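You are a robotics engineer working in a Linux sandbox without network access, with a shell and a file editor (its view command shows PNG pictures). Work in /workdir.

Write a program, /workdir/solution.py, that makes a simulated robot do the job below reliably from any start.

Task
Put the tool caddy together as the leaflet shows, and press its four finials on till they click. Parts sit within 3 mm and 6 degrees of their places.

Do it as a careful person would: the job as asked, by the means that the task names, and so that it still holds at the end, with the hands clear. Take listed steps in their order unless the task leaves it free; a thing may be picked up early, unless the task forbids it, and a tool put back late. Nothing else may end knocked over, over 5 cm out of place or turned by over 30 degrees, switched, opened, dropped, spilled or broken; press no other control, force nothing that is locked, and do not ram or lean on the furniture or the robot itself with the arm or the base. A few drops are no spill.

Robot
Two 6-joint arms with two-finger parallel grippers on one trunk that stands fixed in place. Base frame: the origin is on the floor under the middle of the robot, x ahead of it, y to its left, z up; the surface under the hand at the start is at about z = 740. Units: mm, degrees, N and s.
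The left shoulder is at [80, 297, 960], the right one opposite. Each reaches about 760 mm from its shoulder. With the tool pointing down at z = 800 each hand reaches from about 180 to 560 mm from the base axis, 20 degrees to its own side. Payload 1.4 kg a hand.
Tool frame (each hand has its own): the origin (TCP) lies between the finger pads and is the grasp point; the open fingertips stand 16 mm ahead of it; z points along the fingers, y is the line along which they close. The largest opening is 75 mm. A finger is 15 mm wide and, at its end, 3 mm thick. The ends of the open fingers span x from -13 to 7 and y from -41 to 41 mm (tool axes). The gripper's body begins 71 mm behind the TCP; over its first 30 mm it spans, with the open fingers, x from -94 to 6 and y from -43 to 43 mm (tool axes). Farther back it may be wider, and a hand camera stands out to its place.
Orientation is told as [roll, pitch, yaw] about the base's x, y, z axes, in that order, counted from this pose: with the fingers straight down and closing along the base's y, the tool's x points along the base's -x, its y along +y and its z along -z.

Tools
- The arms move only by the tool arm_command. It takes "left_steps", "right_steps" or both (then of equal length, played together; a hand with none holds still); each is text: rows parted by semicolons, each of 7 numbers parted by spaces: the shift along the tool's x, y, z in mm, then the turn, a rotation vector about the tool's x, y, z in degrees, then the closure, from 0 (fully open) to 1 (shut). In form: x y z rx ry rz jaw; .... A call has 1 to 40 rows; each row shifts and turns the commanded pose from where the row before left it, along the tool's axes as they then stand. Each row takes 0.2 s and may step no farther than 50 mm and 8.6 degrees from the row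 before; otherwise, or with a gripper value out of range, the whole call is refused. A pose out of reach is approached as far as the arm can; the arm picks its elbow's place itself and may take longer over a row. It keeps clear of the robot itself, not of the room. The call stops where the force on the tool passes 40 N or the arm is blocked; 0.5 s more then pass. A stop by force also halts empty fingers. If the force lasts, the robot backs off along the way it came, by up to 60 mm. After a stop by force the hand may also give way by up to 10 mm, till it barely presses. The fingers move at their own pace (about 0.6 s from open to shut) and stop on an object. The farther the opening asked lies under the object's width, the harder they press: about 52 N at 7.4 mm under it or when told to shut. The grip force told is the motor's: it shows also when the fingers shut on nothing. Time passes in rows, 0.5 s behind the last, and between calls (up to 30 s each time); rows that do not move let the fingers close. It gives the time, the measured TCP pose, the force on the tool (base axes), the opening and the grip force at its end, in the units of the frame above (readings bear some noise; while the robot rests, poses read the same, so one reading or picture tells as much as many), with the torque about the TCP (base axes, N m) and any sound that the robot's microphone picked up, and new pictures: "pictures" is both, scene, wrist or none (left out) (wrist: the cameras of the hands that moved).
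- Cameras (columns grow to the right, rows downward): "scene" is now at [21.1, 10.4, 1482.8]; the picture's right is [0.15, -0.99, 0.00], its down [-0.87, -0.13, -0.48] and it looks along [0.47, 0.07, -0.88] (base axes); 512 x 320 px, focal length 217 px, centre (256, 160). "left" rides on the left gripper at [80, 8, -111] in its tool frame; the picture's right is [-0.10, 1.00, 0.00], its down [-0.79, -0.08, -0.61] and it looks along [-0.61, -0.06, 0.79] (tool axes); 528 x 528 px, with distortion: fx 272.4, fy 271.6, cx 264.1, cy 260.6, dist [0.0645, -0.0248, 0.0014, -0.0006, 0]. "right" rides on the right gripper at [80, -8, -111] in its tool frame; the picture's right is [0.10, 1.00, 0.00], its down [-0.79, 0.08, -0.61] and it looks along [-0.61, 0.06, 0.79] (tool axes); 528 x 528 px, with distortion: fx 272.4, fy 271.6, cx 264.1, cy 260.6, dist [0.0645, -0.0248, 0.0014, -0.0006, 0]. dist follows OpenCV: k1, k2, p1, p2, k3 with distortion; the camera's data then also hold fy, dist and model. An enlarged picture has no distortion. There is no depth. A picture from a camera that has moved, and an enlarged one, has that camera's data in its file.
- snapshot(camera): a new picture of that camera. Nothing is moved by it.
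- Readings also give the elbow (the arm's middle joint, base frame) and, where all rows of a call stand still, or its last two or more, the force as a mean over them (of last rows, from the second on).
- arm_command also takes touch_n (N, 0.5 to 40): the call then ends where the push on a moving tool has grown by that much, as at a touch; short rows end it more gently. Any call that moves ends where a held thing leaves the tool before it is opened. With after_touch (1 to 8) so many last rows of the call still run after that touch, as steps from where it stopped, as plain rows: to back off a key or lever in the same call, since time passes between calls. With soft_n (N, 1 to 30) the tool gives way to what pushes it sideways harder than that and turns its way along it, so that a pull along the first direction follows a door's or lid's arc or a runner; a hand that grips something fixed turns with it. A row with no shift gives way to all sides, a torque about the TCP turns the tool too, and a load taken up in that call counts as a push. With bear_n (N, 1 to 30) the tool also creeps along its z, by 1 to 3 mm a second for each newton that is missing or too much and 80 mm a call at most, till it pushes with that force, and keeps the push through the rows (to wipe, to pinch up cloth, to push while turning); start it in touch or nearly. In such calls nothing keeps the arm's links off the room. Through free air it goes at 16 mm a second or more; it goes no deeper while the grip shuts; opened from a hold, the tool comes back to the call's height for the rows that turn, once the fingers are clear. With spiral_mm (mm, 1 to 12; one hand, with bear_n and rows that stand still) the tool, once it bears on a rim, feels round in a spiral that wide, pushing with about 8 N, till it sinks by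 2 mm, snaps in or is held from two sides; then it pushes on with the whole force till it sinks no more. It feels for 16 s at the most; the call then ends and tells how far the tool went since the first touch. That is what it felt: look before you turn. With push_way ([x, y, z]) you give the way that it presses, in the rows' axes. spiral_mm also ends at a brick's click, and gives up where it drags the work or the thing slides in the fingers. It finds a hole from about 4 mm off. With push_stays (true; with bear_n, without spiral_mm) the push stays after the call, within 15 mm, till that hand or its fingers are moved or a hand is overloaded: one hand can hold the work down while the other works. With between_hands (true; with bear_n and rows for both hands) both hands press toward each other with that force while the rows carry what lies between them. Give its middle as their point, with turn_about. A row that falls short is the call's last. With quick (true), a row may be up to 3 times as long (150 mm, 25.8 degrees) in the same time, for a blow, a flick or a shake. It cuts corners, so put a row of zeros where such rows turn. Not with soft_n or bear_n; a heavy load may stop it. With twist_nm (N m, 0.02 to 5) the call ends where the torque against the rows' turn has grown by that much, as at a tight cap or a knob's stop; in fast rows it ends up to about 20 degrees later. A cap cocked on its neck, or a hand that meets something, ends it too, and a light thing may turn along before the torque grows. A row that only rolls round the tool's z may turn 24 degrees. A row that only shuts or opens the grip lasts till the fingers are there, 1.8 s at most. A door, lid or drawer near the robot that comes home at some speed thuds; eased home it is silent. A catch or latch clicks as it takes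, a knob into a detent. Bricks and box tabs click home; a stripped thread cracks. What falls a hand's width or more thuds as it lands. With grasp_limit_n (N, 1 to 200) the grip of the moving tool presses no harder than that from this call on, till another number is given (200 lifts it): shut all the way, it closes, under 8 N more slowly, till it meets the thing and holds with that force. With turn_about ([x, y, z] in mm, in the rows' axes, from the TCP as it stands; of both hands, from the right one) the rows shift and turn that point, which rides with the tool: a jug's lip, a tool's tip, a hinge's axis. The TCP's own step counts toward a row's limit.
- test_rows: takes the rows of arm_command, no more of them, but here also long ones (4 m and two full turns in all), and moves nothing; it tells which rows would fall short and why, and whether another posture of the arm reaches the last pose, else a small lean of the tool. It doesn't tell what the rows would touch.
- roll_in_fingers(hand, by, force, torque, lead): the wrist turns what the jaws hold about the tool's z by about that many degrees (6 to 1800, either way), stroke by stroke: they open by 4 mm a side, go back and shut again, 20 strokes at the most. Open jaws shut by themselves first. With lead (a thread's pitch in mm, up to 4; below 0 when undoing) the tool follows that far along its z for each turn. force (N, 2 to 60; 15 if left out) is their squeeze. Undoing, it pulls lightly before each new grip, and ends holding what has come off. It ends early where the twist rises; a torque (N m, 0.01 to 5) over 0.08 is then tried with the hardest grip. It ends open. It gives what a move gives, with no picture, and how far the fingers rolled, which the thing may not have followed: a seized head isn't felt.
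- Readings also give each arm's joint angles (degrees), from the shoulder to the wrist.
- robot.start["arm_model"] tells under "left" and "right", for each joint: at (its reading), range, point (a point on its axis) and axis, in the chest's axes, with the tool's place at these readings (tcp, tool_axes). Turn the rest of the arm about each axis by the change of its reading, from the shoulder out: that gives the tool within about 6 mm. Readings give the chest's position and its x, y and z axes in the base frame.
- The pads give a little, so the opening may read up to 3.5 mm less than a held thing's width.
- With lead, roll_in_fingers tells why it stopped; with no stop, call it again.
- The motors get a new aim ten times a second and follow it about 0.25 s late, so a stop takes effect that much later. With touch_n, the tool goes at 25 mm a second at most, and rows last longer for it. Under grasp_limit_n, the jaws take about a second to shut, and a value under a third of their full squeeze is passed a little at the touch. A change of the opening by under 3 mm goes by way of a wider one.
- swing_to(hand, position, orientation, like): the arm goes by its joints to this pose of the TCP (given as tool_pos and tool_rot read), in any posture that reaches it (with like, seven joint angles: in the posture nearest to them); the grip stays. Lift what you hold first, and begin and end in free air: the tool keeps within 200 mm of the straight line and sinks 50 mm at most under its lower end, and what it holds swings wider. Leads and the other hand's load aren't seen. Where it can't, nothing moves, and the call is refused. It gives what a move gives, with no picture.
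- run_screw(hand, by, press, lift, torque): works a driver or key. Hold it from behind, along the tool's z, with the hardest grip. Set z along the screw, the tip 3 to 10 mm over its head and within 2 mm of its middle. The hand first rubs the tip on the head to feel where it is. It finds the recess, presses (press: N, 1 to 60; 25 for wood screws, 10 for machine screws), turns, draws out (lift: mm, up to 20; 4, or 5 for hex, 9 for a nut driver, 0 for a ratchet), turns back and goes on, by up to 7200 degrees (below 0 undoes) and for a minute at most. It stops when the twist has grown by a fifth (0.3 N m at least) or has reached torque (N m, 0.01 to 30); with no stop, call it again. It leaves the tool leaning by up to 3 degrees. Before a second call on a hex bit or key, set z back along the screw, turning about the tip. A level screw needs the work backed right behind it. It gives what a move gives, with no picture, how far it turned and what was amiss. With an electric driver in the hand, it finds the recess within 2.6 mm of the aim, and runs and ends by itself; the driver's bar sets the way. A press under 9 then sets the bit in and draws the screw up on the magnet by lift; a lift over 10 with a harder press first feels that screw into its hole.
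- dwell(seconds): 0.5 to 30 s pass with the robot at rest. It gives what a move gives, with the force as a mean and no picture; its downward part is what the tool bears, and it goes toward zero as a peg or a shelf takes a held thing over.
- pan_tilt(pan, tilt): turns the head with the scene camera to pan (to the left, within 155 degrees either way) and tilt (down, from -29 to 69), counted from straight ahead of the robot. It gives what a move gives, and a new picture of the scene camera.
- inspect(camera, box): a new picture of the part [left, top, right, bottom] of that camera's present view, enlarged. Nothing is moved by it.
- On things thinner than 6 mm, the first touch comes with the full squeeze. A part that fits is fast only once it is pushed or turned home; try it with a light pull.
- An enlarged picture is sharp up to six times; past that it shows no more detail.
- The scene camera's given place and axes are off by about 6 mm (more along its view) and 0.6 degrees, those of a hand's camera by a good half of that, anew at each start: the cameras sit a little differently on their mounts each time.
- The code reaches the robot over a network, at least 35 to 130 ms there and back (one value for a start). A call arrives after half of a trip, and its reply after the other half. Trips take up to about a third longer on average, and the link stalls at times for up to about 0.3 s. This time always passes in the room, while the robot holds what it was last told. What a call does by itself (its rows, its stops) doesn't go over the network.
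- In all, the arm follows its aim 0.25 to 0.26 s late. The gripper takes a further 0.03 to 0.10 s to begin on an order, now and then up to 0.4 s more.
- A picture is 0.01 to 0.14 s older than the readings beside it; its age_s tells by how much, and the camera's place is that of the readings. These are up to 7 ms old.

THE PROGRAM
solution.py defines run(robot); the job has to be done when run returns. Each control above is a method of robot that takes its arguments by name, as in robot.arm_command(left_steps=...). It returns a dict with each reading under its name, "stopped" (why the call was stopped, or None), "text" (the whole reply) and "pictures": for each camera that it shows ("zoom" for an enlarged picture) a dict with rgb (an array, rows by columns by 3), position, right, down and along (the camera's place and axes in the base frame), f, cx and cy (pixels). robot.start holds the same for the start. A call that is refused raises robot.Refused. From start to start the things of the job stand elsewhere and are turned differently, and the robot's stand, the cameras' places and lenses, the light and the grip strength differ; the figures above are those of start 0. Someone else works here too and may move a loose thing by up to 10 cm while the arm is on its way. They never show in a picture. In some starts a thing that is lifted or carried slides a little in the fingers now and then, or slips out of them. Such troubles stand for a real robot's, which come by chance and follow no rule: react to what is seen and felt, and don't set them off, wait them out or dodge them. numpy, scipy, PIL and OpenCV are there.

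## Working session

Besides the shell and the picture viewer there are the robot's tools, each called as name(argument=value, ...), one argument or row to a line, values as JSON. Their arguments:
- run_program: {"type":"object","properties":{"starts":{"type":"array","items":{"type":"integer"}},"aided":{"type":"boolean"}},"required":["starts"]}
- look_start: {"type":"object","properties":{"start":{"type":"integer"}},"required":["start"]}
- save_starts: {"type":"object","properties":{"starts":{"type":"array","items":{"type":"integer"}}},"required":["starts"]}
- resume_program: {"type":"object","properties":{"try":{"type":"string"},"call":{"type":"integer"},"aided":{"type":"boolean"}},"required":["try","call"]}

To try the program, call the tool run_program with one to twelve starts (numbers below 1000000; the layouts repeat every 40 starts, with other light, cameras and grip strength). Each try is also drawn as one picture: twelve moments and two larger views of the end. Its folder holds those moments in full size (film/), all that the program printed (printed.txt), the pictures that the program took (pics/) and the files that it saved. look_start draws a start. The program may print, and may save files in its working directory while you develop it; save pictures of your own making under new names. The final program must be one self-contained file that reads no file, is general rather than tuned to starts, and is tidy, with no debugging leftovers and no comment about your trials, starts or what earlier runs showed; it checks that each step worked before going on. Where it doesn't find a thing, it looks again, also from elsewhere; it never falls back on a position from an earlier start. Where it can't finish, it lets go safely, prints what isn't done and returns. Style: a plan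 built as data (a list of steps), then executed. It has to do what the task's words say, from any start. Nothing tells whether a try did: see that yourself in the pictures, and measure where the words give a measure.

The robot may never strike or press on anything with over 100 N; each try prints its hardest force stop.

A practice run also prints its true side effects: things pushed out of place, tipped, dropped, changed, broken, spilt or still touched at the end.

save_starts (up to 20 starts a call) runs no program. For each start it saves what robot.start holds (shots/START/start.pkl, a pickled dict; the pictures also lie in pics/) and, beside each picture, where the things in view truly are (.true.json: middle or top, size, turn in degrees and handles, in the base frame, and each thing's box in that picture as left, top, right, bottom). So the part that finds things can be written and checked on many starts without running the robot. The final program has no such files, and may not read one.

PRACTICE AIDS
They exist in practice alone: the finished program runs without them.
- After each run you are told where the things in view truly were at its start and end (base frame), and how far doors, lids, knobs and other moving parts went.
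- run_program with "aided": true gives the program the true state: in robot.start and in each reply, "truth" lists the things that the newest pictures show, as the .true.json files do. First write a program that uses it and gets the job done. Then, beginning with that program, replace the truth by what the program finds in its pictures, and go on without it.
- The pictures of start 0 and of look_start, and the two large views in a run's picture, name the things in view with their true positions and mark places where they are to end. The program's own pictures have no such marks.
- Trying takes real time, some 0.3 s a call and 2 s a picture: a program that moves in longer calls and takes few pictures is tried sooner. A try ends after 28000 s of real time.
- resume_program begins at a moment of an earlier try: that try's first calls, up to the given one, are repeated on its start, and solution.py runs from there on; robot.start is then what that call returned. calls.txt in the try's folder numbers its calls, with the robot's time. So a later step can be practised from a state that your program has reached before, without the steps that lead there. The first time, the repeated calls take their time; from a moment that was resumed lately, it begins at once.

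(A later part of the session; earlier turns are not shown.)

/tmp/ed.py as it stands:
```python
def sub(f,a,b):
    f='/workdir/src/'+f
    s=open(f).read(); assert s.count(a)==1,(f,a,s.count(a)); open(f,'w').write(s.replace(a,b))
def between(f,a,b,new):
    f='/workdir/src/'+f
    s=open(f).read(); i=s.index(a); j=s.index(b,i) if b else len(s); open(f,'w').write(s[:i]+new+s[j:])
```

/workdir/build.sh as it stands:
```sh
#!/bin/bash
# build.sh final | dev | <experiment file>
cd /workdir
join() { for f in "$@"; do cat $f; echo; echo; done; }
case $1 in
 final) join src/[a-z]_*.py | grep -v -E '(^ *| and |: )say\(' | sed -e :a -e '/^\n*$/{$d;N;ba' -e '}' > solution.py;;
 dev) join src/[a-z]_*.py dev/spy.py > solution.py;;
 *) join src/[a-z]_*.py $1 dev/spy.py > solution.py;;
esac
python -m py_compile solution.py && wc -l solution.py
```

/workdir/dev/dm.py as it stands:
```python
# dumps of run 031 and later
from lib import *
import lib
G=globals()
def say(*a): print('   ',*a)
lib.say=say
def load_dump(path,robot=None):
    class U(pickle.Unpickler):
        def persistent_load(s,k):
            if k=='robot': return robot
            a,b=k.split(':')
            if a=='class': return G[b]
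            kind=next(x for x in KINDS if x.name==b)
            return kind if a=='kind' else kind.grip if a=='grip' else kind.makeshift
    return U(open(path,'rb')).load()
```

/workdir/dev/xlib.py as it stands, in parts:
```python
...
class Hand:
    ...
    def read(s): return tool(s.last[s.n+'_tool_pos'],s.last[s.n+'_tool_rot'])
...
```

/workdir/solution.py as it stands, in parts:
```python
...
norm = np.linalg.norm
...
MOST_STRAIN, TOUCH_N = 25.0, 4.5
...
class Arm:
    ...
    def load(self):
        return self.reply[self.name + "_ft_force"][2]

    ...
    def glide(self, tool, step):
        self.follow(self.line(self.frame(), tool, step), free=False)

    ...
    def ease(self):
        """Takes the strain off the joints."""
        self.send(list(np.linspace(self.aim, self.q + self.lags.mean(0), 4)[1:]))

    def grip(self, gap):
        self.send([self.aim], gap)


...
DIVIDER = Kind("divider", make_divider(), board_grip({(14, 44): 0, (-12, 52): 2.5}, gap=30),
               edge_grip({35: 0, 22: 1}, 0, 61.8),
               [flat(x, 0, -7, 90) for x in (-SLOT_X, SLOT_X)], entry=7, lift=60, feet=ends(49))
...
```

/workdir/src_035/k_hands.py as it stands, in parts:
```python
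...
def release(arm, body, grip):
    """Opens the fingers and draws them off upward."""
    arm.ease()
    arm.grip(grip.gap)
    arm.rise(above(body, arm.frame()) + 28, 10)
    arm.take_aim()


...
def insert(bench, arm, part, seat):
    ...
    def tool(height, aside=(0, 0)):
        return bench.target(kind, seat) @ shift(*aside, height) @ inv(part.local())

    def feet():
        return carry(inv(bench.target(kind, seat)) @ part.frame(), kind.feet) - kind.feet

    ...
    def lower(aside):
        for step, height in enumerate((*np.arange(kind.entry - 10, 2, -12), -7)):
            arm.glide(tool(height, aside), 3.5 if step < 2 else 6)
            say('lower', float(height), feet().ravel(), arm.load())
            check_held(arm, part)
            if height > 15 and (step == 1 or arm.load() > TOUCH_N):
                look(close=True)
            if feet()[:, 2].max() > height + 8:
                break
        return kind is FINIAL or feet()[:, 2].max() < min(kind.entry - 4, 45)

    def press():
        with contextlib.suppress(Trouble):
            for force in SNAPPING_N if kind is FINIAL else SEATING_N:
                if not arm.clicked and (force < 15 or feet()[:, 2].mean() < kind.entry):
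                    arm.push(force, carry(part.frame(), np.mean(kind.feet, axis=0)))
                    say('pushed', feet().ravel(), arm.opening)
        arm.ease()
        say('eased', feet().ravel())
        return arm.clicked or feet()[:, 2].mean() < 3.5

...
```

```bash
cd /workdir; cat > /tmp/e6.py <<'E'
exec(open('/tmp/ed.py').read())
sub('k_hands.py','''            arm.glide(tool(height, aside), 3.5 if step < 2 else 6)
''','''            before = feet()[:, 2].max()
            arm.glide(tool(height, aside), 3.5 if step < 2 else 6)
''')
sub('k_hands.py','''            if feet()[:, 2].max() > height + 8:
                break
''','''            sinking = step > 1 and arm.load() < TOUCH_N and feet()[:, 2].max() < before - 4
            if feet()[:, 2].max() > height + 8 and not sinking:
                break
''')
sub('k_hands.py','''                if not arm.clicked and (force < 15 or feet()[:, 2].mean() < kind.entry):
''','''                entered = feet()[:, 2].mean() < kind.entry and norm(feet()[0, :2]) < 4.5
                if not arm.clicked and (force < 15 or entered):
''')
sub('k_hands.py','''    """Opens the fingers and draws them off upward."""
    arm.ease()
''','''    """Opens the fingers, at first by a little round a divider, which tips easily, and draws them off upward."""
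    arm.ease()
    if body.kind is DIVIDER:
        arm.grip(grip.width + 4)
''')
E
python /tmp/e6.py; ./build.sh final; awk 'length>124' solution.py; grep -n -i -E "say\(|debug|TODO|start [0-9]|truth|pickle|open\(" solution.py; python -m pyflakes solution.py 2>&1 | head; sed -n 1,60p solution.py; rm -rf src_037; cp -r src src_037
```

```text
2305 solution.py
python3.13: No module named pyflakes
"""Puts the tool caddy together with two arms, in the order of its leaflet.

The parts are found by fitting their edges to the pictures, and one filter keeps what is known of them and of the
arms' errors. PLAN, at the end of the file, lists the steps; each is checked, and tried anew after trouble.
"""
import contextlib
import dataclasses
import functools
import itertools

import cv2
import numpy as np
from scipy.spatial import ConvexHull
from scipy.spatial.transform import Rotation

# ----------------------------------------------------------------------------
# Poses (4 x 4, mm and degrees) and the arm's kinematics
# ----------------------------------------------------------------------------

TABLE_Z = 740.0
DOWN = np.diag([-1.0, 1.0, -1.0])
SIDE = {"left": 1, "right": -1}
JOINT_LOW = np.array([-148.0, -88.0, 20.0, -88.0, 2.0, -118.0])
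JOINT_HIGH = np.array([173.0, 118.0, 175.0, 88.0, 178.0, 118.0])
UPPER_ARM, FOREARM, WRIST_LINK = 264.0, np.array([245.0, 0.0, 60.0]), 74.0
TCP_FROM_WRIST = np.array([44.0, 0.0, 166.3])
inv = np.linalg.inv
norm = np.linalg.norm


def turn(vector):
    return cv2.Rodrigues(np.radians(np.asarray(vector, float)))[0]


def turn_of(matrix):
    return Rotation.from_matrix(matrix[:3, :3]).as_rotvec(degrees=True)


def pose(place=(0, 0, 0), axes=np.eye(3)):
    result = np.eye(4)
    result[:3, :3], result[:3, 3] = axes, place
    return result


def shift(x=0.0, y=0.0, z=0.0):
    return pose((x, y, z))


def flat(x, y, z, yaw):
    return pose((x, y, z), turn((0, 0, yaw)))


def spin(x=0.0, y=0.0, z=0.0):
    return pose(axes=turn((x, y, z)))


def yaw_of(frame):
    return np.degrees(np.arctan2(frame[1, 0] - frame[0, 1], frame[0, 0] + frame[1, 1]))
```

run_program(
  starts=[20,21,22,23,24,25,26,27,28,29,30,31],
)

```text
start 20: the program ran to its end; ended at 1409 s after 896 calls; force stops 0; side effects: none; picture: runs/037_start20/film.png
truly, at the start (base frame, mm): caddy base middle [575.0, 48.0, 748.0], turned -102.0 degrees; grooved post middle [466.0, -127.0, 793.0], turned -100.0 degrees; grooved post middle [456.0, -184.0, 793.0], turned 170.0 degrees; grooved post middle [446.0, -242.0, 793.0], turned -10.0 degrees; grooved post middle [436.0, -299.0, 793.0], turned -100.0 degrees; cross divider middle [359.0, 285.0, 777.0], turned -82.0 degrees; short panel middle [442.0, 297.0, 781.0], turned -82.0 degrees; long panel middle [525.0, 309.0, 781.0], turned -82.0 degrees; cross divider middle [400.0, 291.0, 777.0], turned -82.0 degrees; short panel middle [484.0, 303.0, 781.0], turned -82.0 degrees; long panel middle [567.0, 314.0, 781.0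], turned -82.0 degrees; handle board middle [608.0, 320.0, 807.0], turned -82.0 degrees; turned finial middle [393.0, 14.0, 753.0], turned -13.0 degrees; turned finial middle [419.0, -46.0, 753.0], turned 105.0 degrees; turned finial middle [586.0, -391.0, 753.0], turned 171.0 degrees; turned finial middle [364.0, -120.0, 753.0], turned -28.0 degrees
truly, at the end (base frame, mm): caddy base middle [399.0, 41.0, 748.0], turned -72.0 degrees; grooved post middle [425.0, 136.0, 789.0], turned -162.0 degrees; grooved post middle [475.0, -22.0, 789.0], turned 108.0 degrees; grooved post middle [374.0, -54.0, 789.0], turned 18.0 degrees; grooved post middle [323.0, 104.0, 789.0], turned -72.0 degrees; cross divider middle [391.0, 68.0, 780.0], turned 18.0 degrees; short panel middle [373.0, 121.0, 791.0], turned 18.0 degrees; long panel middle [348.0, 25.0, 791.0], turned -72.0 degrees; cross divider middle [407.0, 15.0, 780.0], turned 18.0 degrees; short panel middle [424.0, -38.0, 791.0], turned 18.0 degrees; long panel middle [450.0, 57.0, 791.0], turned -72.0 degrees; handle board middle [399.0, 41.0, 817.0], turned -73.0 degrees; turned finial middle [323.0, 104.0, 839.0], turned 90.0 degrees; turned finial middle [374.0, -54.0, 839.0], turned 75.0 degrees; turned finial middle [475.0, -22.0, 839.0], turned -15.0 degrees; turned finial middle [425.0, 136.0, 839.0], turned 4.0 degrees
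Trouble in the step 'press the four finials on': the finial is not where it was.
Trouble in the step 'press the four finials on': the fingers did not shut on the finial.
The caddy is put together.

start 21: the program ran to its end; ended at 1141 s after 686 calls; force stops 0; side effects: none; picture: runs/037_start21/film.png
truly, at the start (base frame, mm): caddy base middle [392.0, 124.0, 748.0], turned -156.0 degrees; grooved post middle [450.0, -164.0, 793.0], turned -85.0 degrees; grooved post middle [454.0, -221.0, 793.0], turned -175.0 degrees; grooved post middle [459.0, -279.0, 793.0], turned 5.0 degrees; grooved post middle [464.0, -337.0, 793.0], turned -85.0 degrees; cross divider middle [311.0, 352.0, 777.0], turned -83.0 degrees; short panel middle [395.0, 363.0, 781.0], turned -83.0 degrees; long panel middle [478.0, 373.0, 781.0], turned -83.0 degrees; cross divider middle [353.0, 357.0, 777.0], turned -83.0 degrees; short panel middle [436.0, 368.0, 781.0], turned -83.0 degrees; long panel middle [520.0, 379.0, 781.0], turned -83.0 degrees; handle board middle [561.0, 384.0, 807.0], turned -83.0 degrees; turned finial middle [386.0, -416.0, 753.0], turned 123.0 degrees; turned finial middle [532.0, -172.0, 753.0], turned -132.0 degrees; turned finial middle [325.0, -128.0, 753.0], turned 175.0 degrees; turned finial middle [341.0, -51.0, 753.0], turned -88.0 degrees
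truly, at the end (base frame, mm): caddy base middle [323.0, 69.0, 748.0], turned -148.0 degrees; grooved post middle [365.0, 158.0, 789.0], turned -148.0 degrees; grooved post middle [421.0, 69.0, 789.0], turned 122.0 degrees; grooved post middle [281.0, -20.0, 789.0], turned 32.0 degrees; grooved post middle [224.0, 70.0, 789.0], turned -58.0 degrees; cross divider middle [299.0, 55.0, 780.0], turned 122.0 degrees; short panel middle [252.0, 25.0, 791.0], turned 122.0 degrees; long panel middle [294.0, 114.0, 791.0], turned -148.0 degrees; cross divider middle [346.0, 84.0, 780.0], turned 122.0 degrees; short panel middle [393.0, 114.0, 791.0], turned 122.0 degrees; long panel middle [351.0, 24.0, 791.0], turned -148.0 degrees; handle board middle [322.0, 69.0, 817.0], turned -148.0 degrees; turned finial middle [281.0, -20.0, 839.0], turned 126.0 degrees; turned finial middle [365.0, 158.0, 839.0], turned -171.0 degrees; turned finial middle [224.0, 70.0, 839.0], turned -169.0 degrees; turned finial middle [421.0, 69.0, 839.0], turned -168.0 degrees
Trouble in the step 'stand the four posts in the base': the base is not where it was.
The caddy is put together.

start 22: the program ran to its end; ended at 878 s after 549 calls; force stops 0; side effects: none; picture: runs/037_start22/film.png
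truly, at the start (base frame, mm): caddy base middle [459.0, -22.0, 748.0], turned 112.0 degrees; grooved post middle [452.0, -192.0, 793.0], turned -89.0 degrees; grooved post middle [453.0, -250.0, 793.0], turned -179.0 degrees; grooved post middle [453.0, -308.0, 793.0], turned 1.0 degrees; grooved post middle [454.0, -366.0, 793.0], turned -89.0 degrees; cross divider middle [290.0, 215.0, 777.0], turned -79.0 degrees; short panel middle [373.0, 231.0, 781.0], turned -79.0 degrees; long panel middle [455.0, 246.0, 781.0], turned -79.0 degrees; cross divider middle [331.0, 223.0, 777.0], turned -79.0 degrees; short panel middle [414.0, 238.0, 781.0], turned -79.0 degrees; long panel middle [496.0, 254.0, 781.0], turned -79.0 degrees; handle board middle [538.0, 262.0, 807.0], turned -79.0 degrees; turned finial middle [533.0, -461.0, 753.0], turned 120.0 degrees; turned finial middle [629.0, -137.0, 753.0], turned -131.0 degrees; turned finial middle [639.0, -238.0, 753.0], turned 144.0 degrees; turned finial middle [392.0, -192.0, 753.0], turned 108.0 degrees
truly, at the end (base frame, mm): caddy base middle [372.0, 36.0, 748.0], turned 112.0 degrees; grooved post middle [292.0, 94.0, 789.0], turned -68.0 degrees; grooved post middle [390.0, 133.0, 789.0], turned -158.0 degrees; grooved post middle [451.0, -22.0, 789.0], turned 113.0 degrees; grooved post middle [353.0, -61.0, 789.0], turned 22.0 degrees; cross divider middle [361.0, 62.0, 780.0], turned 22.0 degrees; short panel middle [402.0, -42.0, 791.0], turned 21.0 degrees; long panel middle [322.0, 17.0, 791.0], turned -69.0 degrees; cross divider middle [382.0, 10.0, 780.0], turned 22.0 degrees; short panel middle [342.0, 113.0, 791.0], turned 22.0 degrees; long panel middle [421.0, 56.0, 791.0], turned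 -69.0 degrees; handle board middle [372.0, 37.0, 817.0], turned -68.0 degrees; turned finial middle [451.0, -22.0, 839.0], turned 111.0 degrees; turned finial middle [390.0, 133.0, 839.0], turned -109.0 degrees; turned finial middle [292.0, 94.0, 839.0], turned -149.0 degrees; turned finial middle [353.0, -61.0, 839.0], turned 70.0 degrees
The caddy is put together.

start 23: the program ran to its end; ended at 1051 s after 657 calls; force stops 1, the hardest at 40 N; side effects: none; picture: runs/037_start23/film.png
truly, at the start (base frame, mm): caddy base middle [456.0, 90.0, 748.0], turned -36.0 degrees; grooved post middle [532.0, -119.0, 793.0], turned -100.0 degrees; grooved post middle [522.0, -176.0, 793.0], turned 170.0 degrees; grooved post middle [512.0, -234.0, 793.0], turned -10.0 degrees; grooved post middle [502.0, -291.0, 793.0], turned -100.0 degrees; cross divider middle [281.0, 322.0, 777.0], turned -77.0 degrees; short panel middle [363.0, 341.0, 781.0], turned -77.0 degrees; long panel middle [444.0, 359.0, 781.0], turned -77.0 degrees; cross divider middle [322.0, 331.0, 777.0], turned -77.0 degrees; short panel middle [404.0, 350.0, 781.0], turned -77.0 degrees; long panel middle [485.0, 369.0, 781.0], turned -77.0 degrees; handle board middle [526.0, 378.0, 807.0], turned -77.0 degrees; turned finial middle [368.0, -217.0, 753.0], turned -143.0 degrees; turned finial middle [382.0, -117.0, 753.0], turned -114.0 degrees; turned finial middle [314.0, -152.0, 753.0], turned -154.0 degrees; turned finial middle [696.0, -112.0, 753.0], turned -31.0 degrees
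truly, at the end (base frame, mm): caddy base middle [363.0, 92.0, 748.0], turned -35.0 degrees; grooved post middle [325.0, 183.0, 789.0], turned -125.0 degrees; grooved post middle [461.0, 87.0, 789.0], turned 145.0 degrees; grooved post middle [400.0, 0.0, 789.0], turned 55.0 degrees; grooved post middle [264.0, 97.0, 789.0], turned -35.0 degrees; cross divider middle [339.0, 108.0, 780.0], turned -125.0 degrees; short panel middle [430.0, 43.0, 791.0], turned 54.0 degrees; long panel middle [331.0, 49.0, 791.0], turned -36.0 degrees; cross divider middle [385.0, 75.0, 780.0], turned -125.0 degrees; short panel middle [294.0, 140.0, 791.0], turned 55.0 degrees; long panel middle [393.0, 135.0, 791.0], turned -35.0 degrees; handle board middle [361.0, 91.0, 817.0], turned -36.0 degrees; turned finial middle [264.0, 97.0, 839.0], turned -58.0 degrees; turned finial middle [400.0, 0.0, 839.0], turned -135.0 degrees; turned finial middle [461.0, 87.0, 839.0], turned -68.0 degrees; turned finial middle [696.0, -112.0, 753.0], turned -31.0 degrees
Trouble in the step 'press the four finials on': the right arm was stopped (stopped in row 3 (right hand): the force on the tool passed its limit at 40 N (the readings are from after the stop); the commanded pose is now the measured one).
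Trouble in the step 'press the four finials on': a finial or its seat is out of reach.
Trouble in the step 'press the four finials on': a finial or its seat is out of reach.
Trouble in the step 'press the four finials on': a finial or its seat is out of reach.
Trouble in the step 'press the four finials on': a finial or its seat is out of reach.
Not done: press the four finials on; put the racks back; take the hands away

start 24: the program ran to its end; ended at 1018 s after 633 calls; force stops 0; side effects: none; picture: runs/037_start24/film.png
truly, at the start (base frame, mm): caddy base middle [456.0, -63.0, 748.0], turned 157.0 degrees; grooved post middle [422.0, -277.0, 793.0], turned -67.0 degrees; grooved post middle [445.0, -331.0, 793.0], turned -157.0 degrees; grooved post middle [467.0, -384.0, 793.0], turned 23.0 degrees; grooved post middle [490.0, -437.0, 793.0], turned -67.0 degrees; cross divider middle [270.0, 211.0, 777.0], turned -88.0 degrees; short panel middle [354.0, 214.0, 781.0], turned -88.0 degrees; long panel middle [438.0, 216.0, 781.0], turned -88.0 degrees; cross divider middle [312.0, 212.0, 777.0], turned -88.0 degrees; short panel middle [396.0, 215.0, 781.0], turned -88.0 degrees; long panel middle [480.0, 218.0, 781.0], turned -88.0 degrees; handle board middle [522.0, 219.0, 807.0], turned -88.0 degrees; turned finial middle [605.0, -248.0, 753.0], turned -105.0 degrees; turned finial middle [630.0, -392.0, 753.0], turned 2.0 degrees; turned finial middle [341.0, -223.0, 753.0], turned 16.0 degrees; turned finial middle [289.0, -246.0, 753.0], turned 14.0 degrees
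truly, at the end (base frame, mm): caddy base middle [425.0, -45.0, 748.0], turned 156.0 degrees; grooved post middle [328.0, -60.0, 789.0], turned -24.0 degrees; grooved post middle [371.0, 37.0, 789.0], turned -114.0 degrees; grooved post middle [523.0, -30.0, 789.0], turned 156.0 degrees; grooved post middle [480.0, -127.0, 789.0], turned 68.0 degrees; cross divider middle [449.0, -56.0, 780.0], turned -114.0 degrees; short panel middle [501.0, -78.0, 791.0], turned -114.0 degrees; long panel middle [403.0, -94.0, 791.0], turned -24.0 degrees; cross divider middle [398.0, -34.0, 780.0], turned -114.0 degrees; short panel middle [349.0, -11.0, 791.0], turned -114.0 degrees; long panel middle [446.0, 4.0, 791.0], turned -24.0 degrees; handle board middle [424.0, -45.0, 817.0], turned -24.0 degrees; turned finial middle [328.0, -60.0, 839.0], turned 20.0 degrees; turned finial middle [523.0, -30.0, 839.0], turned 42.0 degrees; turned finial middle [480.0, -127.0, 839.0], turned -93.0 degrees; turned finial middle [371.0, 37.0, 839.0], turned 31.0 degrees
The caddy is put together.

start 25: the program ran to its end; ended at 1239 s after 741 calls; force stops 0; side effects: none; picture: runs/037_start25/film.png
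truly, at the start (base frame, mm): caddy base middle [486.0, 204.0, 748.0], turned 169.0 degrees; grooved post middle [601.0, -32.0, 793.0], turned -115.0 degrees; grooved post middle [577.0, -85.0, 793.0], turned 155.0 degrees; grooved post middle [552.0, -138.0, 793.0], turned -25.0 degrees; grooved post middle [528.0, -190.0, 793.0], turned -115.0 degrees; cross divider middle [354.0, 357.0, 777.0], turned -61.0 degrees; short panel middle [427.0, 397.0, 781.0], turned -61.0 degrees; long panel middle [501.0, 438.0, 781.0], turned -61.0 degrees; cross divider middle [391.0, 377.0, 777.0], turned -61.0 degrees; short panel middle [464.0, 418.0, 781.0], turned -61.0 degrees; long panel middle [538.0, 458.0, 781.0], turned -61.0 degrees; handle board middle [574.0, 479.0, 807.0], turned -61.0 degrees; turned finial middle [346.0, 31.0, 753.0], turned -72.0 degrees; turned finial middle [421.0, -165.0, 753.0], turned -24.0 degrees; turned finial middle [724.0, -290.0, 753.0], turned 105.0 degrees; turned finial middle [373.0, -22.0, 753.0], turned 22.0 degrees
truly, at the end (base frame, mm): caddy base middle [428.0, 163.0, 748.0], turned 139.0 degrees; grooved post middle [401.0, 257.0, 789.0], turned -131.0 degrees; grooved post middle [456.0, 68.0, 789.0], turned 49.0 degrees; grooved post middle [331.0, 177.0, 789.0], turned -41.0 degrees; cross divider middle [448.0, 144.0, 780.0], turned 49.0 degrees; short panel middle [490.0, 107.0, 791.0], turned 49.0 degrees; long panel middle [393.0, 122.0, 791.0], turned -41.0 degrees; cross divider middle [406.0, 180.0, 780.0], turned 49.0 degrees; short panel middle [365.0, 217.0, 791.0], turned 49.0 degrees; long panel middle [463.0, 203.0, 791.0], turned -41.0 degrees; handle board middle [427.0, 162.0, 817.0], turned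 -41.0 degrees; turned finial middle [401.0, 257.0, 839.0], turned -8.0 degrees; turned finial middle [456.0, 68.0, 839.0], turned -44.0 degrees; turned finial middle [331.0, 177.0, 839.0], turned 140.0 degrees; turned finial middle [526.0, 148.0, 839.0], turned 71.0 degrees
Trouble in the step 'press the four finials on': the finial is not where it was.
The caddy is put together.

start 26: the program ran to its end; ended at 1121 s after 683 calls; force stops 0; side effects: none; picture: runs/037_start26/film.png
truly, at the start (base frame, mm): caddy base middle [470.0, 32.0, 748.0], turned -95.0 degrees; grooved post middle [456.0, -164.0, 793.0], turned -101.0 degrees; grooved post middle [445.0, -221.0, 793.0], turned 169.0 degrees; grooved post middle [434.0, -277.0, 793.0], turned -11.0 degrees; grooved post middle [423.0, -334.0, 793.0], turned -101.0 degrees; cross divider middle [284.0, 302.0, 777.0], turned -94.0 degrees; short panel middle [368.0, 296.0, 781.0], turned -94.0 degrees; long panel middle [452.0, 290.0, 781.0], turned -94.0 degrees; cross divider middle [326.0, 299.0, 777.0], turned -94.0 degrees; short panel middle [410.0, 293.0, 781.0], turned -94.0 degrees; long panel middle [493.0, 287.0, 781.0], turned -94.0 degrees; handle board middle [535.0, 284.0, 807.0], turned -94.0 degrees; turned finial middle [329.0, -366.0, 753.0], turned 25.0 degrees; turned finial middle [600.0, -222.0, 753.0], turned -10.0 degrees; turned finial middle [348.0, -253.0, 753.0], turned -102.0 degrees; turned finial middle [279.0, -90.0, 753.0], turned 125.0 degrees
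truly, at the end (base frame, mm): caddy base middle [387.0, 67.0, 748.0], turned -125.0 degrees; grooved post middle [391.0, 165.0, 789.0], turned -124.0 degrees; grooved post middle [478.0, 104.0, 789.0], turned 145.0 degrees; grooved post middle [382.0, -32.0, 789.0], turned 55.0 degrees; grooved post middle [296.0, 29.0, 789.0], turned -35.0 degrees; cross divider middle [369.0, 43.0, 780.0], turned 145.0 degrees; short panel middle [435.0, 135.0, 791.0], turned -36.0 degrees; long panel middle [430.0, 36.0, 791.0], turned -125.0 degrees; cross divider middle [402.0, 89.0, 780.0], turned 145.0 degrees; short panel middle [338.0, -1.0, 791.0], turned -35.0 degrees; long panel middle [343.0, 97.0, 791.0], turned 55.0 degrees; handle board middle [385.0, 66.0, 817.0], turned 55.0 degrees; turned finial middle [296.0, 29.0, 839.0], turned 168.0 degrees; turned finial middle [391.0, 165.0, 839.0], turned 63.0 degrees; turned finial middle [382.0, -32.0, 839.0], turned -102.0 degrees; turned finial middle [478.0, 104.0, 839.0], turned 105.0 degrees
The caddy is put together.

start 27: the program ran to its end; ended at 1081 s after 648 calls; force stops 0; side effects: none; picture: runs/037_start27/film.png
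truly, at the start (base frame, mm): caddy base middle [506.0, -32.0, 748.0], turned -84.0 degrees; grooved post middle [341.0, -168.0, 793.0], turned -83.0 degrees; grooved post middle [348.0, -225.0, 793.0], turned -173.0 degrees; grooved post middle [355.0, -283.0, 793.0], turned 7.0 degrees; grooved post middle [362.0, -341.0, 793.0], turned -83.0 degrees; cross divider middle [280.0, 244.0, 777.0], turned -83.0 degrees; short panel middle [363.0, 254.0, 781.0], turned -83.0 degrees; long panel middle [446.0, 263.0, 781.0], turned -83.0 degrees; cross divider middle [321.0, 249.0, 777.0], turned -83.0 degrees; short panel middle [405.0, 258.0, 781.0], turned -83.0 degrees; long panel middle [488.0, 268.0, 781.0], turned -83.0 degrees; handle board middle [530.0, 273.0, 807.0], turned -83.0 degrees; turned finial middle [289.0, 164.0, 753.0], turned 169.0 degrees; turned finial middle [361.0, 84.0, 753.0], turned 165.0 degrees; turned finial middle [471.0, -346.0, 753.0], turned 126.0 degrees; turned finial middle [246.0, -399.0, 753.0], turned 42.0 degrees
truly, at the end (base frame, mm): caddy base middle [384.0, 21.0, 748.0], turned -84.0 degrees; grooved post middle [429.0, 109.0, 789.0], turned -174.0 degrees; grooved post middle [323.0, 98.0, 789.0], turned -84.0 degrees; grooved post middle [445.0, -56.0, 789.0], turned 96.0 degrees; grooved post middle [340.0, -67.0, 789.0], turned 5.0 degrees; cross divider middle [381.0, 49.0, 780.0], turned 6.0 degrees; short panel middle [375.0, 104.0, 791.0], turned 6.0 degrees; long panel middle [437.0, 26.0, 791.0], turned -84.0 degrees; cross divider middle [387.0, -7.0, 780.0], turned 6.0 degrees; short panel middle [393.0, -61.0, 791.0], turned 6.0 degrees; long panel middle [331.0, 16.0, 791.0], turned -84.0 degrees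; handle board middle [383.0, 21.0, 817.0], turned -84.0 degrees; turned finial middle [323.0, 98.0, 839.0], turned -35.0 degrees; turned finial middle [429.0, 109.0, 839.0], turned -108.0 degrees; turned finial middle [340.0, -67.0, 839.0], turned -94.0 degrees; turned finial middle [445.0, -56.0, 839.0], turned -178.0 degrees
The caddy is put together.

start 28: the program ran to its end; ended at 1059 s after 653 calls; force stops 0; side effects: none; picture: runs/037_start28/film.png
truly, at the start (base frame, mm): caddy base middle [427.0, 15.0, 748.0], turned -101.0 degrees; grooved post middle [389.0, -253.0, 793.0], turned -97.0 degrees; grooved post middle [382.0, -311.0, 793.0], turned 173.0 degrees; grooved post middle [374.0, -368.0, 793.0], turned -7.0 degrees; grooved post middle [367.0, -426.0, 793.0], turned -97.0 degrees; cross divider middle [323.0, 292.0, 777.0], turned -104.0 degrees; short panel middle [404.0, 272.0, 781.0], turned -104.0 degrees; long panel middle [486.0, 251.0, 781.0], turned -104.0 degrees; cross divider middle [363.0, 282.0, 777.0], turned -104.0 degrees; short panel middle [445.0, 262.0, 781.0], turned -104.0 degrees; long panel middle [526.0, 241.0, 781.0], turned -104.0 degrees; handle board middle [567.0, 231.0, 807.0], turned -104.0 degrees; turned finial middle [279.0, 26.0, 753.0], turned -42.0 degrees; turned finial middle [501.0, -229.0, 753.0], turned -126.0 degrees; turned finial middle [288.0, -266.0, 753.0], turned 80.0 degrees; turned finial middle [266.0, -128.0, 753.0], turned -160.0 degrees
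truly, at the end (base frame, mm): caddy base middle [404.0, 6.0, 748.0], turned -101.0 degrees; grooved post middle [337.0, -65.0, 789.0], turned -10.0 degrees; grooved post middle [367.0, 98.0, 789.0], turned -101.0 degrees; grooved post middle [472.0, 78.0, 789.0], turned 169.0 degrees; grooved post middle [441.0, -85.0, 789.0], turned 80.0 degrees; cross divider middle [409.0, 34.0, 780.0], turned 170.0 degrees; short panel middle [389.0, -76.0, 791.0], turned 169.0 degrees; long panel middle [456.0, -4.0, 791.0], turned 79.0 degrees; cross divider middle [399.0, -21.0, 780.0], turned 170.0 degrees; short panel middle [419.0, 88.0, 791.0], turned 169.0 degrees; long panel middle [352.0, 17.0, 791.0], turned 79.0 degrees; handle board middle [403.0, 6.0, 817.0], turned 80.0 degrees; turned finial middle [337.0, -65.0, 839.0], turned -122.0 degrees; turned finial middle [367.0, 98.0, 839.0], turned -90.0 degrees; turned finial middle [441.0, -85.0, 839.0], turned -49.0 degrees; turned finial middle [472.0, 78.0, 839.0], turned -50.0 degrees
The caddy is put together.

start 29: the program ran to its end; ended at 1070 s after 675 calls; force stops 0; side effects: none; picture: runs/037_start29/film.png
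truly, at the start (base frame, mm): caddy base middle [500.0, 54.0, 748.0], turned -121.0 degrees; grooved post middle [553.0, -161.0, 793.0], turned -91.0 degrees; grooved post middle [552.0, -219.0, 793.0], turned 179.0 degrees; grooved post middle [550.0, -277.0, 793.0], turned -1.0 degrees; cross divider middle [445.0, 409.0, 777.0], turned -117.0 degrees; short panel middle [520.0, 372.0, 781.0], turned -117.0 degrees; long panel middle [595.0, 334.0, 781.0], turned -117.0 degrees; cross divider middle [483.0, 390.0, 777.0], turned -117.0 degrees; short panel middle [558.0, 353.0, 781.0], turned -117.0 degrees; long panel middle [633.0, 315.0, 781.0], turned -117.0 degrees; handle board middle [670.0, 297.0, 807.0], turned -117.0 degrees; turned finial middle [356.0, -189.0, 753.0], turned -25.0 degrees; turned finial middle [618.0, -161.0, 753.0], turned 73.0 degrees; turned finial middle [488.0, -372.0, 753.0], turned -53.0 degrees; turned finial middle [424.0, -435.0, 753.0], turned -169.0 degrees; post rack middle [551.0, -248.0, 750.0], turned -91.0 degrees
truly, at the end (base frame, mm): caddy base middle [381.0, 7.0, 748.0], turned -90.0 degrees; grooved post middle [329.0, -77.0, 789.0], turned 0.0 degrees; grooved post middle [434.0, 91.0, 789.0], turned -179.0 degrees; grooved post middle [435.0, -76.0, 789.0], turned 90.0 degrees; grooved post middle [327.0, 90.0, 789.0], turned -90.0 degrees; cross divider middle [380.0, 35.0, 780.0], turned -179.0 degrees; short panel middle [380.0, 90.0, 791.0], turned -179.0 degrees; long panel middle [328.0, 7.0, 791.0], turned 91.0 degrees; cross divider middle [381.0, -21.0, 780.0], turned -180.0 degrees; short panel middle [382.0, -77.0, 791.0], turned -180.0 degrees; long panel middle [434.0, 8.0, 791.0], turned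 90.0 degrees; handle board middle [380.0, 7.0, 817.0], turned 91.0 degrees; turned finial middle [329.0, -77.0, 839.0], turned 79.0 degrees; turned finial middle [434.0, 91.0, 839.0], turned 111.0 degrees; turned finial middle [435.0, -76.0, 839.0], turned -22.0 degrees; turned finial middle [327.0, 90.0, 839.0], turned -30.0 degrees
The caddy is put together.

start 30: the program ran to its end; ended at 989 s after 647 calls; force stops 0; side effects: none; picture: runs/037_start30/film.png
truly, at the start (base frame, mm): caddy base middle [459.0, 95.0, 748.0], turned -113.0 degrees; grooved post middle [373.0, -170.0, 793.0], turned -112.0 degrees; grooved post middle [351.0, -224.0, 793.0], turned 158.0 degrees; grooved post middle [329.0, -277.0, 793.0], turned -22.0 degrees; grooved post middle [307.0, -331.0, 793.0], turned -112.0 degrees; cross divider middle [191.0, 289.0, 777.0], turned -73.0 degrees; short panel middle [271.0, 314.0, 781.0], turned -73.0 degrees; long panel middle [351.0, 339.0, 781.0], turned -73.0 degrees; cross divider middle [231.0, 302.0, 777.0], turned -73.0 degrees; short panel middle [311.0, 327.0, 781.0], turned -73.0 degrees; long panel middle [391.0, 352.0, 781.0], turned -73.0 degrees; handle board middle [431.0, 364.0, 807.0], turned -73.0 degrees; turned finial middle [229.0, -218.0, 753.0], turned 155.0 degrees; turned finial middle [265.0, 60.0, 753.0], turned 62.0 degrees; turned finial middle [489.0, -215.0, 753.0], turned 97.0 degrees; turned finial middle [321.0, -94.0, 753.0], turned -93.0 degrees
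truly, at the end (base frame, mm): caddy base middle [369.0, 38.0, 748.0], turned -112.0 degrees; grooved post middle [352.0, 135.0, 789.0], turned -113.0 degrees; grooved post middle [450.0, 94.0, 789.0], turned 157.0 degrees; grooved post middle [387.0, -59.0, 789.0], turned 68.0 degrees; grooved post middle [289.0, -19.0, 789.0], turned -22.0 degrees; cross divider middle [359.0, 12.0, 780.0], turned -22.0 degrees; short panel middle [401.0, 115.0, 791.0], turned -22.0 degrees; long panel middle [418.0, 18.0, 791.0], turned -112.0 degrees; cross divider middle [380.0, 64.0, 780.0], turned -22.0 degrees; short panel middle [338.0, -39.0, 791.0], turned -22.0 degrees; long panel middle [320.0, 57.0, 791.0], turned -112.0 degrees; handle board middle [370.0, 38.0, 817.0], turned -113.0 degrees; turned finial middle [387.0, -59.0, 839.0], turned 11.0 degrees; turned finial middle [289.0, -19.0, 839.0], turned 71.0 degrees; turned finial middle [352.0, 135.0, 839.0], turned 86.0 degrees; turned finial middle [450.0, 94.0, 839.0], turned 6.0 degrees
The caddy is put together.

start 31: the program ran to its end; ended at 1043 s after 675 calls; force stops 0; side effects: none; picture: runs/037_start31/film.png
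truly, at the start (base frame, mm): caddy base middle [484.0, 61.0, 748.0], turned -105.0 degrees; grooved post middle [543.0, -154.0, 793.0], turned -77.0 degrees; grooved post middle [556.0, -210.0, 793.0], turned -167.0 degrees; grooved post middle [569.0, -267.0, 793.0], turned 13.0 degrees; grooved post middle [582.0, -323.0, 793.0], turned -77.0 degrees; cross divider middle [429.0, 473.0, 777.0], turned -119.0 degrees; short panel middle [502.0, 432.0, 781.0], turned -119.0 degrees; long panel middle [575.0, 391.0, 781.0], turned -119.0 degrees; cross divider middle [465.0, 452.0, 777.0], turned -119.0 degrees; short panel middle [539.0, 411.0, 781.0], turned -119.0 degrees; long panel middle [612.0, 371.0, 781.0], turned -119.0 degrees; handle board middle [649.0, 350.0, 807.0], turned -119.0 degrees; turned finial middle [300.0, 53.0, 753.0], turned -16.0 degrees; turned finial middle [459.0, -360.0, 753.0], turned 81.0 degrees; turned finial middle [680.0, -50.0, 753.0], turned 0.0 degrees; turned finial middle [471.0, -295.0, 753.0], turned -26.0 degrees
truly, at the end (base frame, mm): caddy base middle [391.0, 35.0, 748.0], turned -74.0 degrees; grooved post middle [318.0, 101.0, 789.0], turned -74.0 degrees; grooved post middle [420.0, 129.0, 789.0], turned -165.0 degrees; grooved post middle [465.0, -31.0, 789.0], turned 106.0 degrees; grooved post middle [362.0, -59.0, 789.0], turned 16.0 degrees; cross divider middle [398.0, 8.0, 780.0], turned -164.0 degrees; short panel middle [368.0, 114.0, 791.0], turned -165.0 degrees; long panel middle [442.0, 49.0, 791.0], turned 106.0 degrees; cross divider middle [383.0, 62.0, 780.0], turned -164.0 degrees; short panel middle [413.0, -45.0, 791.0], turned -164.0 degrees; long panel middle [339.0, 21.0, 791.0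], turned 105.0 degrees; handle board middle [390.0, 35.0, 817.0], turned 106.0 degrees; turned finial middle [362.0, -59.0, 839.0], turned -30.0 degrees; turned finial middle [318.0, 101.0, 839.0], turned 158.0 degrees; turned finial middle [680.0, -50.0, 753.0], turned 0.0 degrees; turned finial middle [465.0, -31.0, 839.0], turned 36.0 degrees
Trouble in the step 'press the four finials on': a finial or its seat is out of reach.
Trouble in the step 'press the four finials on': a finial or its seat is out of reach.
Trouble in the step 'press the four finials on': a finial or its seat is out of reach.
Trouble in the step 'press the four finials on': a finial or its seat is out of reach.
Trouble in the step 'press the four finials on': a finial or its seat is out of reach.
Not done: press the four finials on; put the racks back; take the hands away
```

View /workdir/runs/037_start23/film.png

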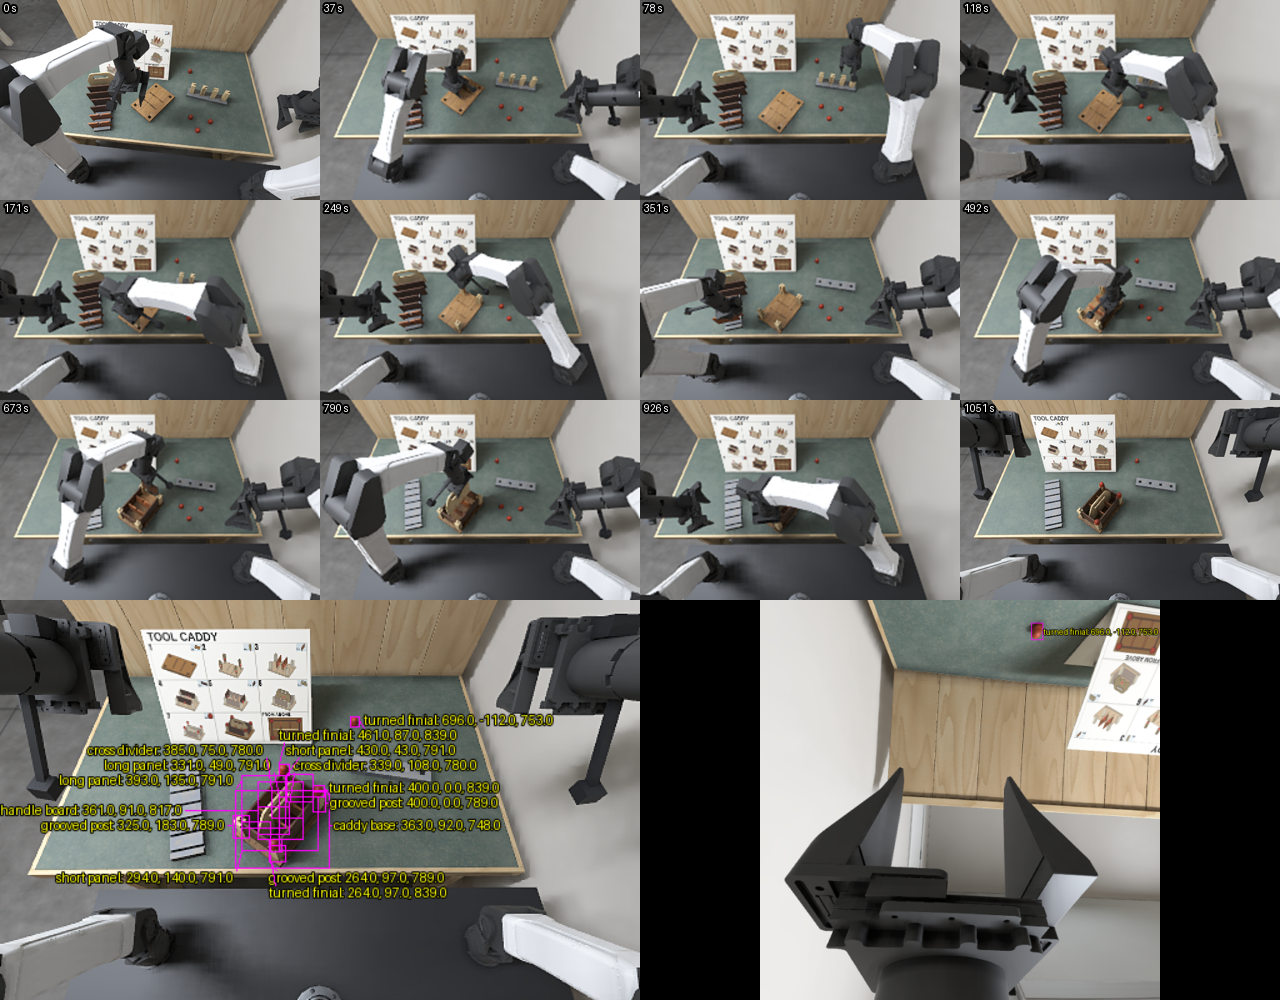

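```bash
cd /workdir; ls runs/037_start23 runs/037_start23/film | head -30; grep -n -v -E "^[0-9]+ [0-9.]+ s [a-z_]+$" runs/037_start23/calls.txt | head; ls runs/037_start23/pics | tail -130 | grep png | tr '\n' ' '; ls shots | tr '\n' ' '; cat dev/lib.py; cat dev/pl2.py | head -80
```

```text
runs/037_start23:
calls.txt
film
film.png
pics
printed.txt
solution.py

runs/037_start23/film:
00_0s.png
01_37s.png
02_78s.png
03_118s.png
04_171s.png
05_249s.png
06_351s.png
07_492s.png
08_673s.png
09_790s.png
10_926s.png
11_1051s.png
561_zoom.png 564_left.png 568_left.png 577_left.png 578_right.png 579_zoom.png 582_left.png 583_zoom.png 584_zoom.png 589_left.png 590_zoom.png 591_zoom.png 601_right.png 604_right.png 611_right.png 612_left.png 613_zoom.png 618_right.png 619_zoom.png 620_zoom.png 624_right.png 625_zoom.png 626_zoom.png 635_left.png 638_left.png 641_left.png 648_left.png 649_right.png 650_zoom.png 656_left.png 657_zoom.png 658_zoom.png 661_left.png 662_zoom.png 663_zoom.png 672_right.png 675_right.png 685_zoom.png 686_zoom.png 687_zoom.png 688_zoom.png 689_zoom.png 690_zoom.png 691_zoom.png 692_zoom.png 693_zoom.png 694_zoom.png 695_zoom.png 696_zoom.png 697_zoom.png 698_zoom.png 699_zoom.png 700_zoom.png 701_zoom.png 702_zoom.png 703_zoom.png 704_zoom.png 705_zoom.png 706_zoom.png 707_zoom.png 708_zoom.png 709_zoom.png 710_zoom.png 711_zoom.png 712_zoom.png 0 1 10 11 12 13 14 15 16 17 18 19 2 3 4 5 6 7 8 9 import glob,pickle,time,json,sys,os
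for _f in sorted(glob.glob('/workdir/src/[a-y]_*.py')): exec(compile(open(_f).read(),_f,'exec'))
np.set_printoptions(precision=2,suppress=True,linewidth=170)
def overlay(view,things,others=(),scale=2,col=(255,255,0),img=None,crop=None):
    if img is None: img=cv2.resize(np.clip(view.rgb,0,255).astype(np.uint8),None,fx=scale,fy=scale,interpolation=cv2.INTER_CUBIC)
    p,n=edge_samples(view,things,others)
    for u in view.pixels(p): cv2.circle(img,tuple(int(round(((a+.5)*scale-.5)*16)) for a in u),10,col,-1,cv2.LINE_AA,4)
    return img
def save(imgs,cols=3,path='/workdir/pics/m.png',scale=1):
    imgs=[cv2.resize(i,None,fx=scale,fy=scale,interpolation=cv2.INTER_AREA) if scale!=1 else i for i in imgs]
    h=max(i.shape[0] for i in imgs);w=max(i.shape[1] for i in imgs);cols=min(cols,len(imgs))
    W=np.zeros((h*((len(imgs)+cols-1)//cols),w*cols,3),np.uint8)
    for k,i in enumerate(imgs): W[k//cols*h:k//cols*h+i.shape[0],k%cols*w:k%cols*w+i.shape[1]]=i
    cv2.imwrite(path,W[...,::-1])
def loadpic(path):
    p=json.load(open(path[:-4]+'.json'));p['rgb']=cv2.imread(path)[...,::-1].copy();return p
def truepose(t,z): return flat(t['centre'][0],t['centre'][1],z,t['yaw'])
def fit_params(make,p0,data,iters=6,reaches=(4,3,3,2,2,2),verbose=True):
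    """data: list of [views(list of (view,others)), pose, basis]; joint fit of shape parameters and poses"""
    names=list(p0);p=np.array([p0[k] for k in names],float)
    am=[np.zeros(d[2].shape[1]) for d in data]
    for reach in reaches:
        sh=make(**dict(zip(names,p)))
        dE=[(make(**dict(zip(names,p+np.eye(len(p))[k]*.01))).edges-sh.edges)/.01 for k in range(len(p))]
        H=np.eye(len(p))*.3;g=np.zeros(len(p));sc=[];res=[]
        for i,(sights,T,basis) in enumerate(data):
            f=refine(sights,[(sh,T)],basis,am[i],(reach,reach))
            if not f.count: continue
            am[i]=f.amounts;P=f.motion@T;sc.append(f.score)
            A=[];Bm=[];o=[];w=[]
            for v,others in sights:
                pts,n=edge_samples(v,[(sh,P)],others)
                if not len(pts): continue
                loc=carry(inv(P),pts);a=sh.edges[:,0];d=sh.edges[:,1]-a
                s=np.clip(((loc[:,None]-a)*d).sum(2)/(d*d).sum(1),0,1);dist=norm(a+s[...,None]*d-loc[:,None],axis=2);e=dist.argmin(1);s=s[np.arange(len(e)),e][:,None]
                ok=dist.min(1)<1e-3
                off,cl=edge_offsets(v,pts,n,reach)
                A.append(np.array([((v.pixels(pts+.01*((D[e,0]*(1-s)+D[e,1]*s)@P[:3,:3].T))-v.pixels(pts))*n).sum(1)*100*ok for D in dE]).T)
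                Bm.append(pixel_rates(v,pts,n,basis));o.append(off);w.append(cl/(1+(off/(reach/3))**2)**2)
            A,Bm,o,w=map(np.concatenate,(A,Bm,o,w))
            HB=Bm.T@(Bm*w[:,None])+np.eye(Bm.shape[1]);HAB=A.T@(Bm*w[:,None])
            H+=A.T@(A*w[:,None])-HAB@np.linalg.solve(HB,HAB.T);g+=A.T@(w*o)-HAB@np.linalg.solve(HB,Bm.T@(w*o)-am[i]*.5);res.append(o[w>.3])
        p=p+np.linalg.solve(H,g)
    if verbose: print({k:round(float(v),2) for k,v in zip(names,p)},'sd',np.sqrt(np.diag(inv(H)))*.5,'score',np.round(np.mean(sc),3),'rms',np.concatenate(res).std().round(3))
    return dict(zip(names,p)),[motions((d[2]@a)[None])[0]@d[1] for d,a in zip(data,am)]
from dm import *
for run,tag in [a.split('/') for a in sys.argv[1:]]:
    d=f'/workdir/runs/031_start{run}'; b=load_dump(f'{d}/{tag}.pkl'); part=b.held()[0]; part.kind=next(k for k in KINDS if k.name==part.name)
    f=pickle.load(open(f'{d}/{tag}.pose','rb'))
    if f[2,2]<0: f=f@look_alikes(part)[1]
    part.put(None,f,[0.3]*6,part.shape.middle)
    hold,_=choose_job(b,[part]); print(run,'job',round(hold.score,1),hold.arm.name,hold.way,hold.tool()[:3,3],hold.tool()[:3,2])
    if hold.score<0:
        hold=loose_hold(b,part); print('  loose',hold and (hold.score,hold.grip is part.kind.grip,hold.way))
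```

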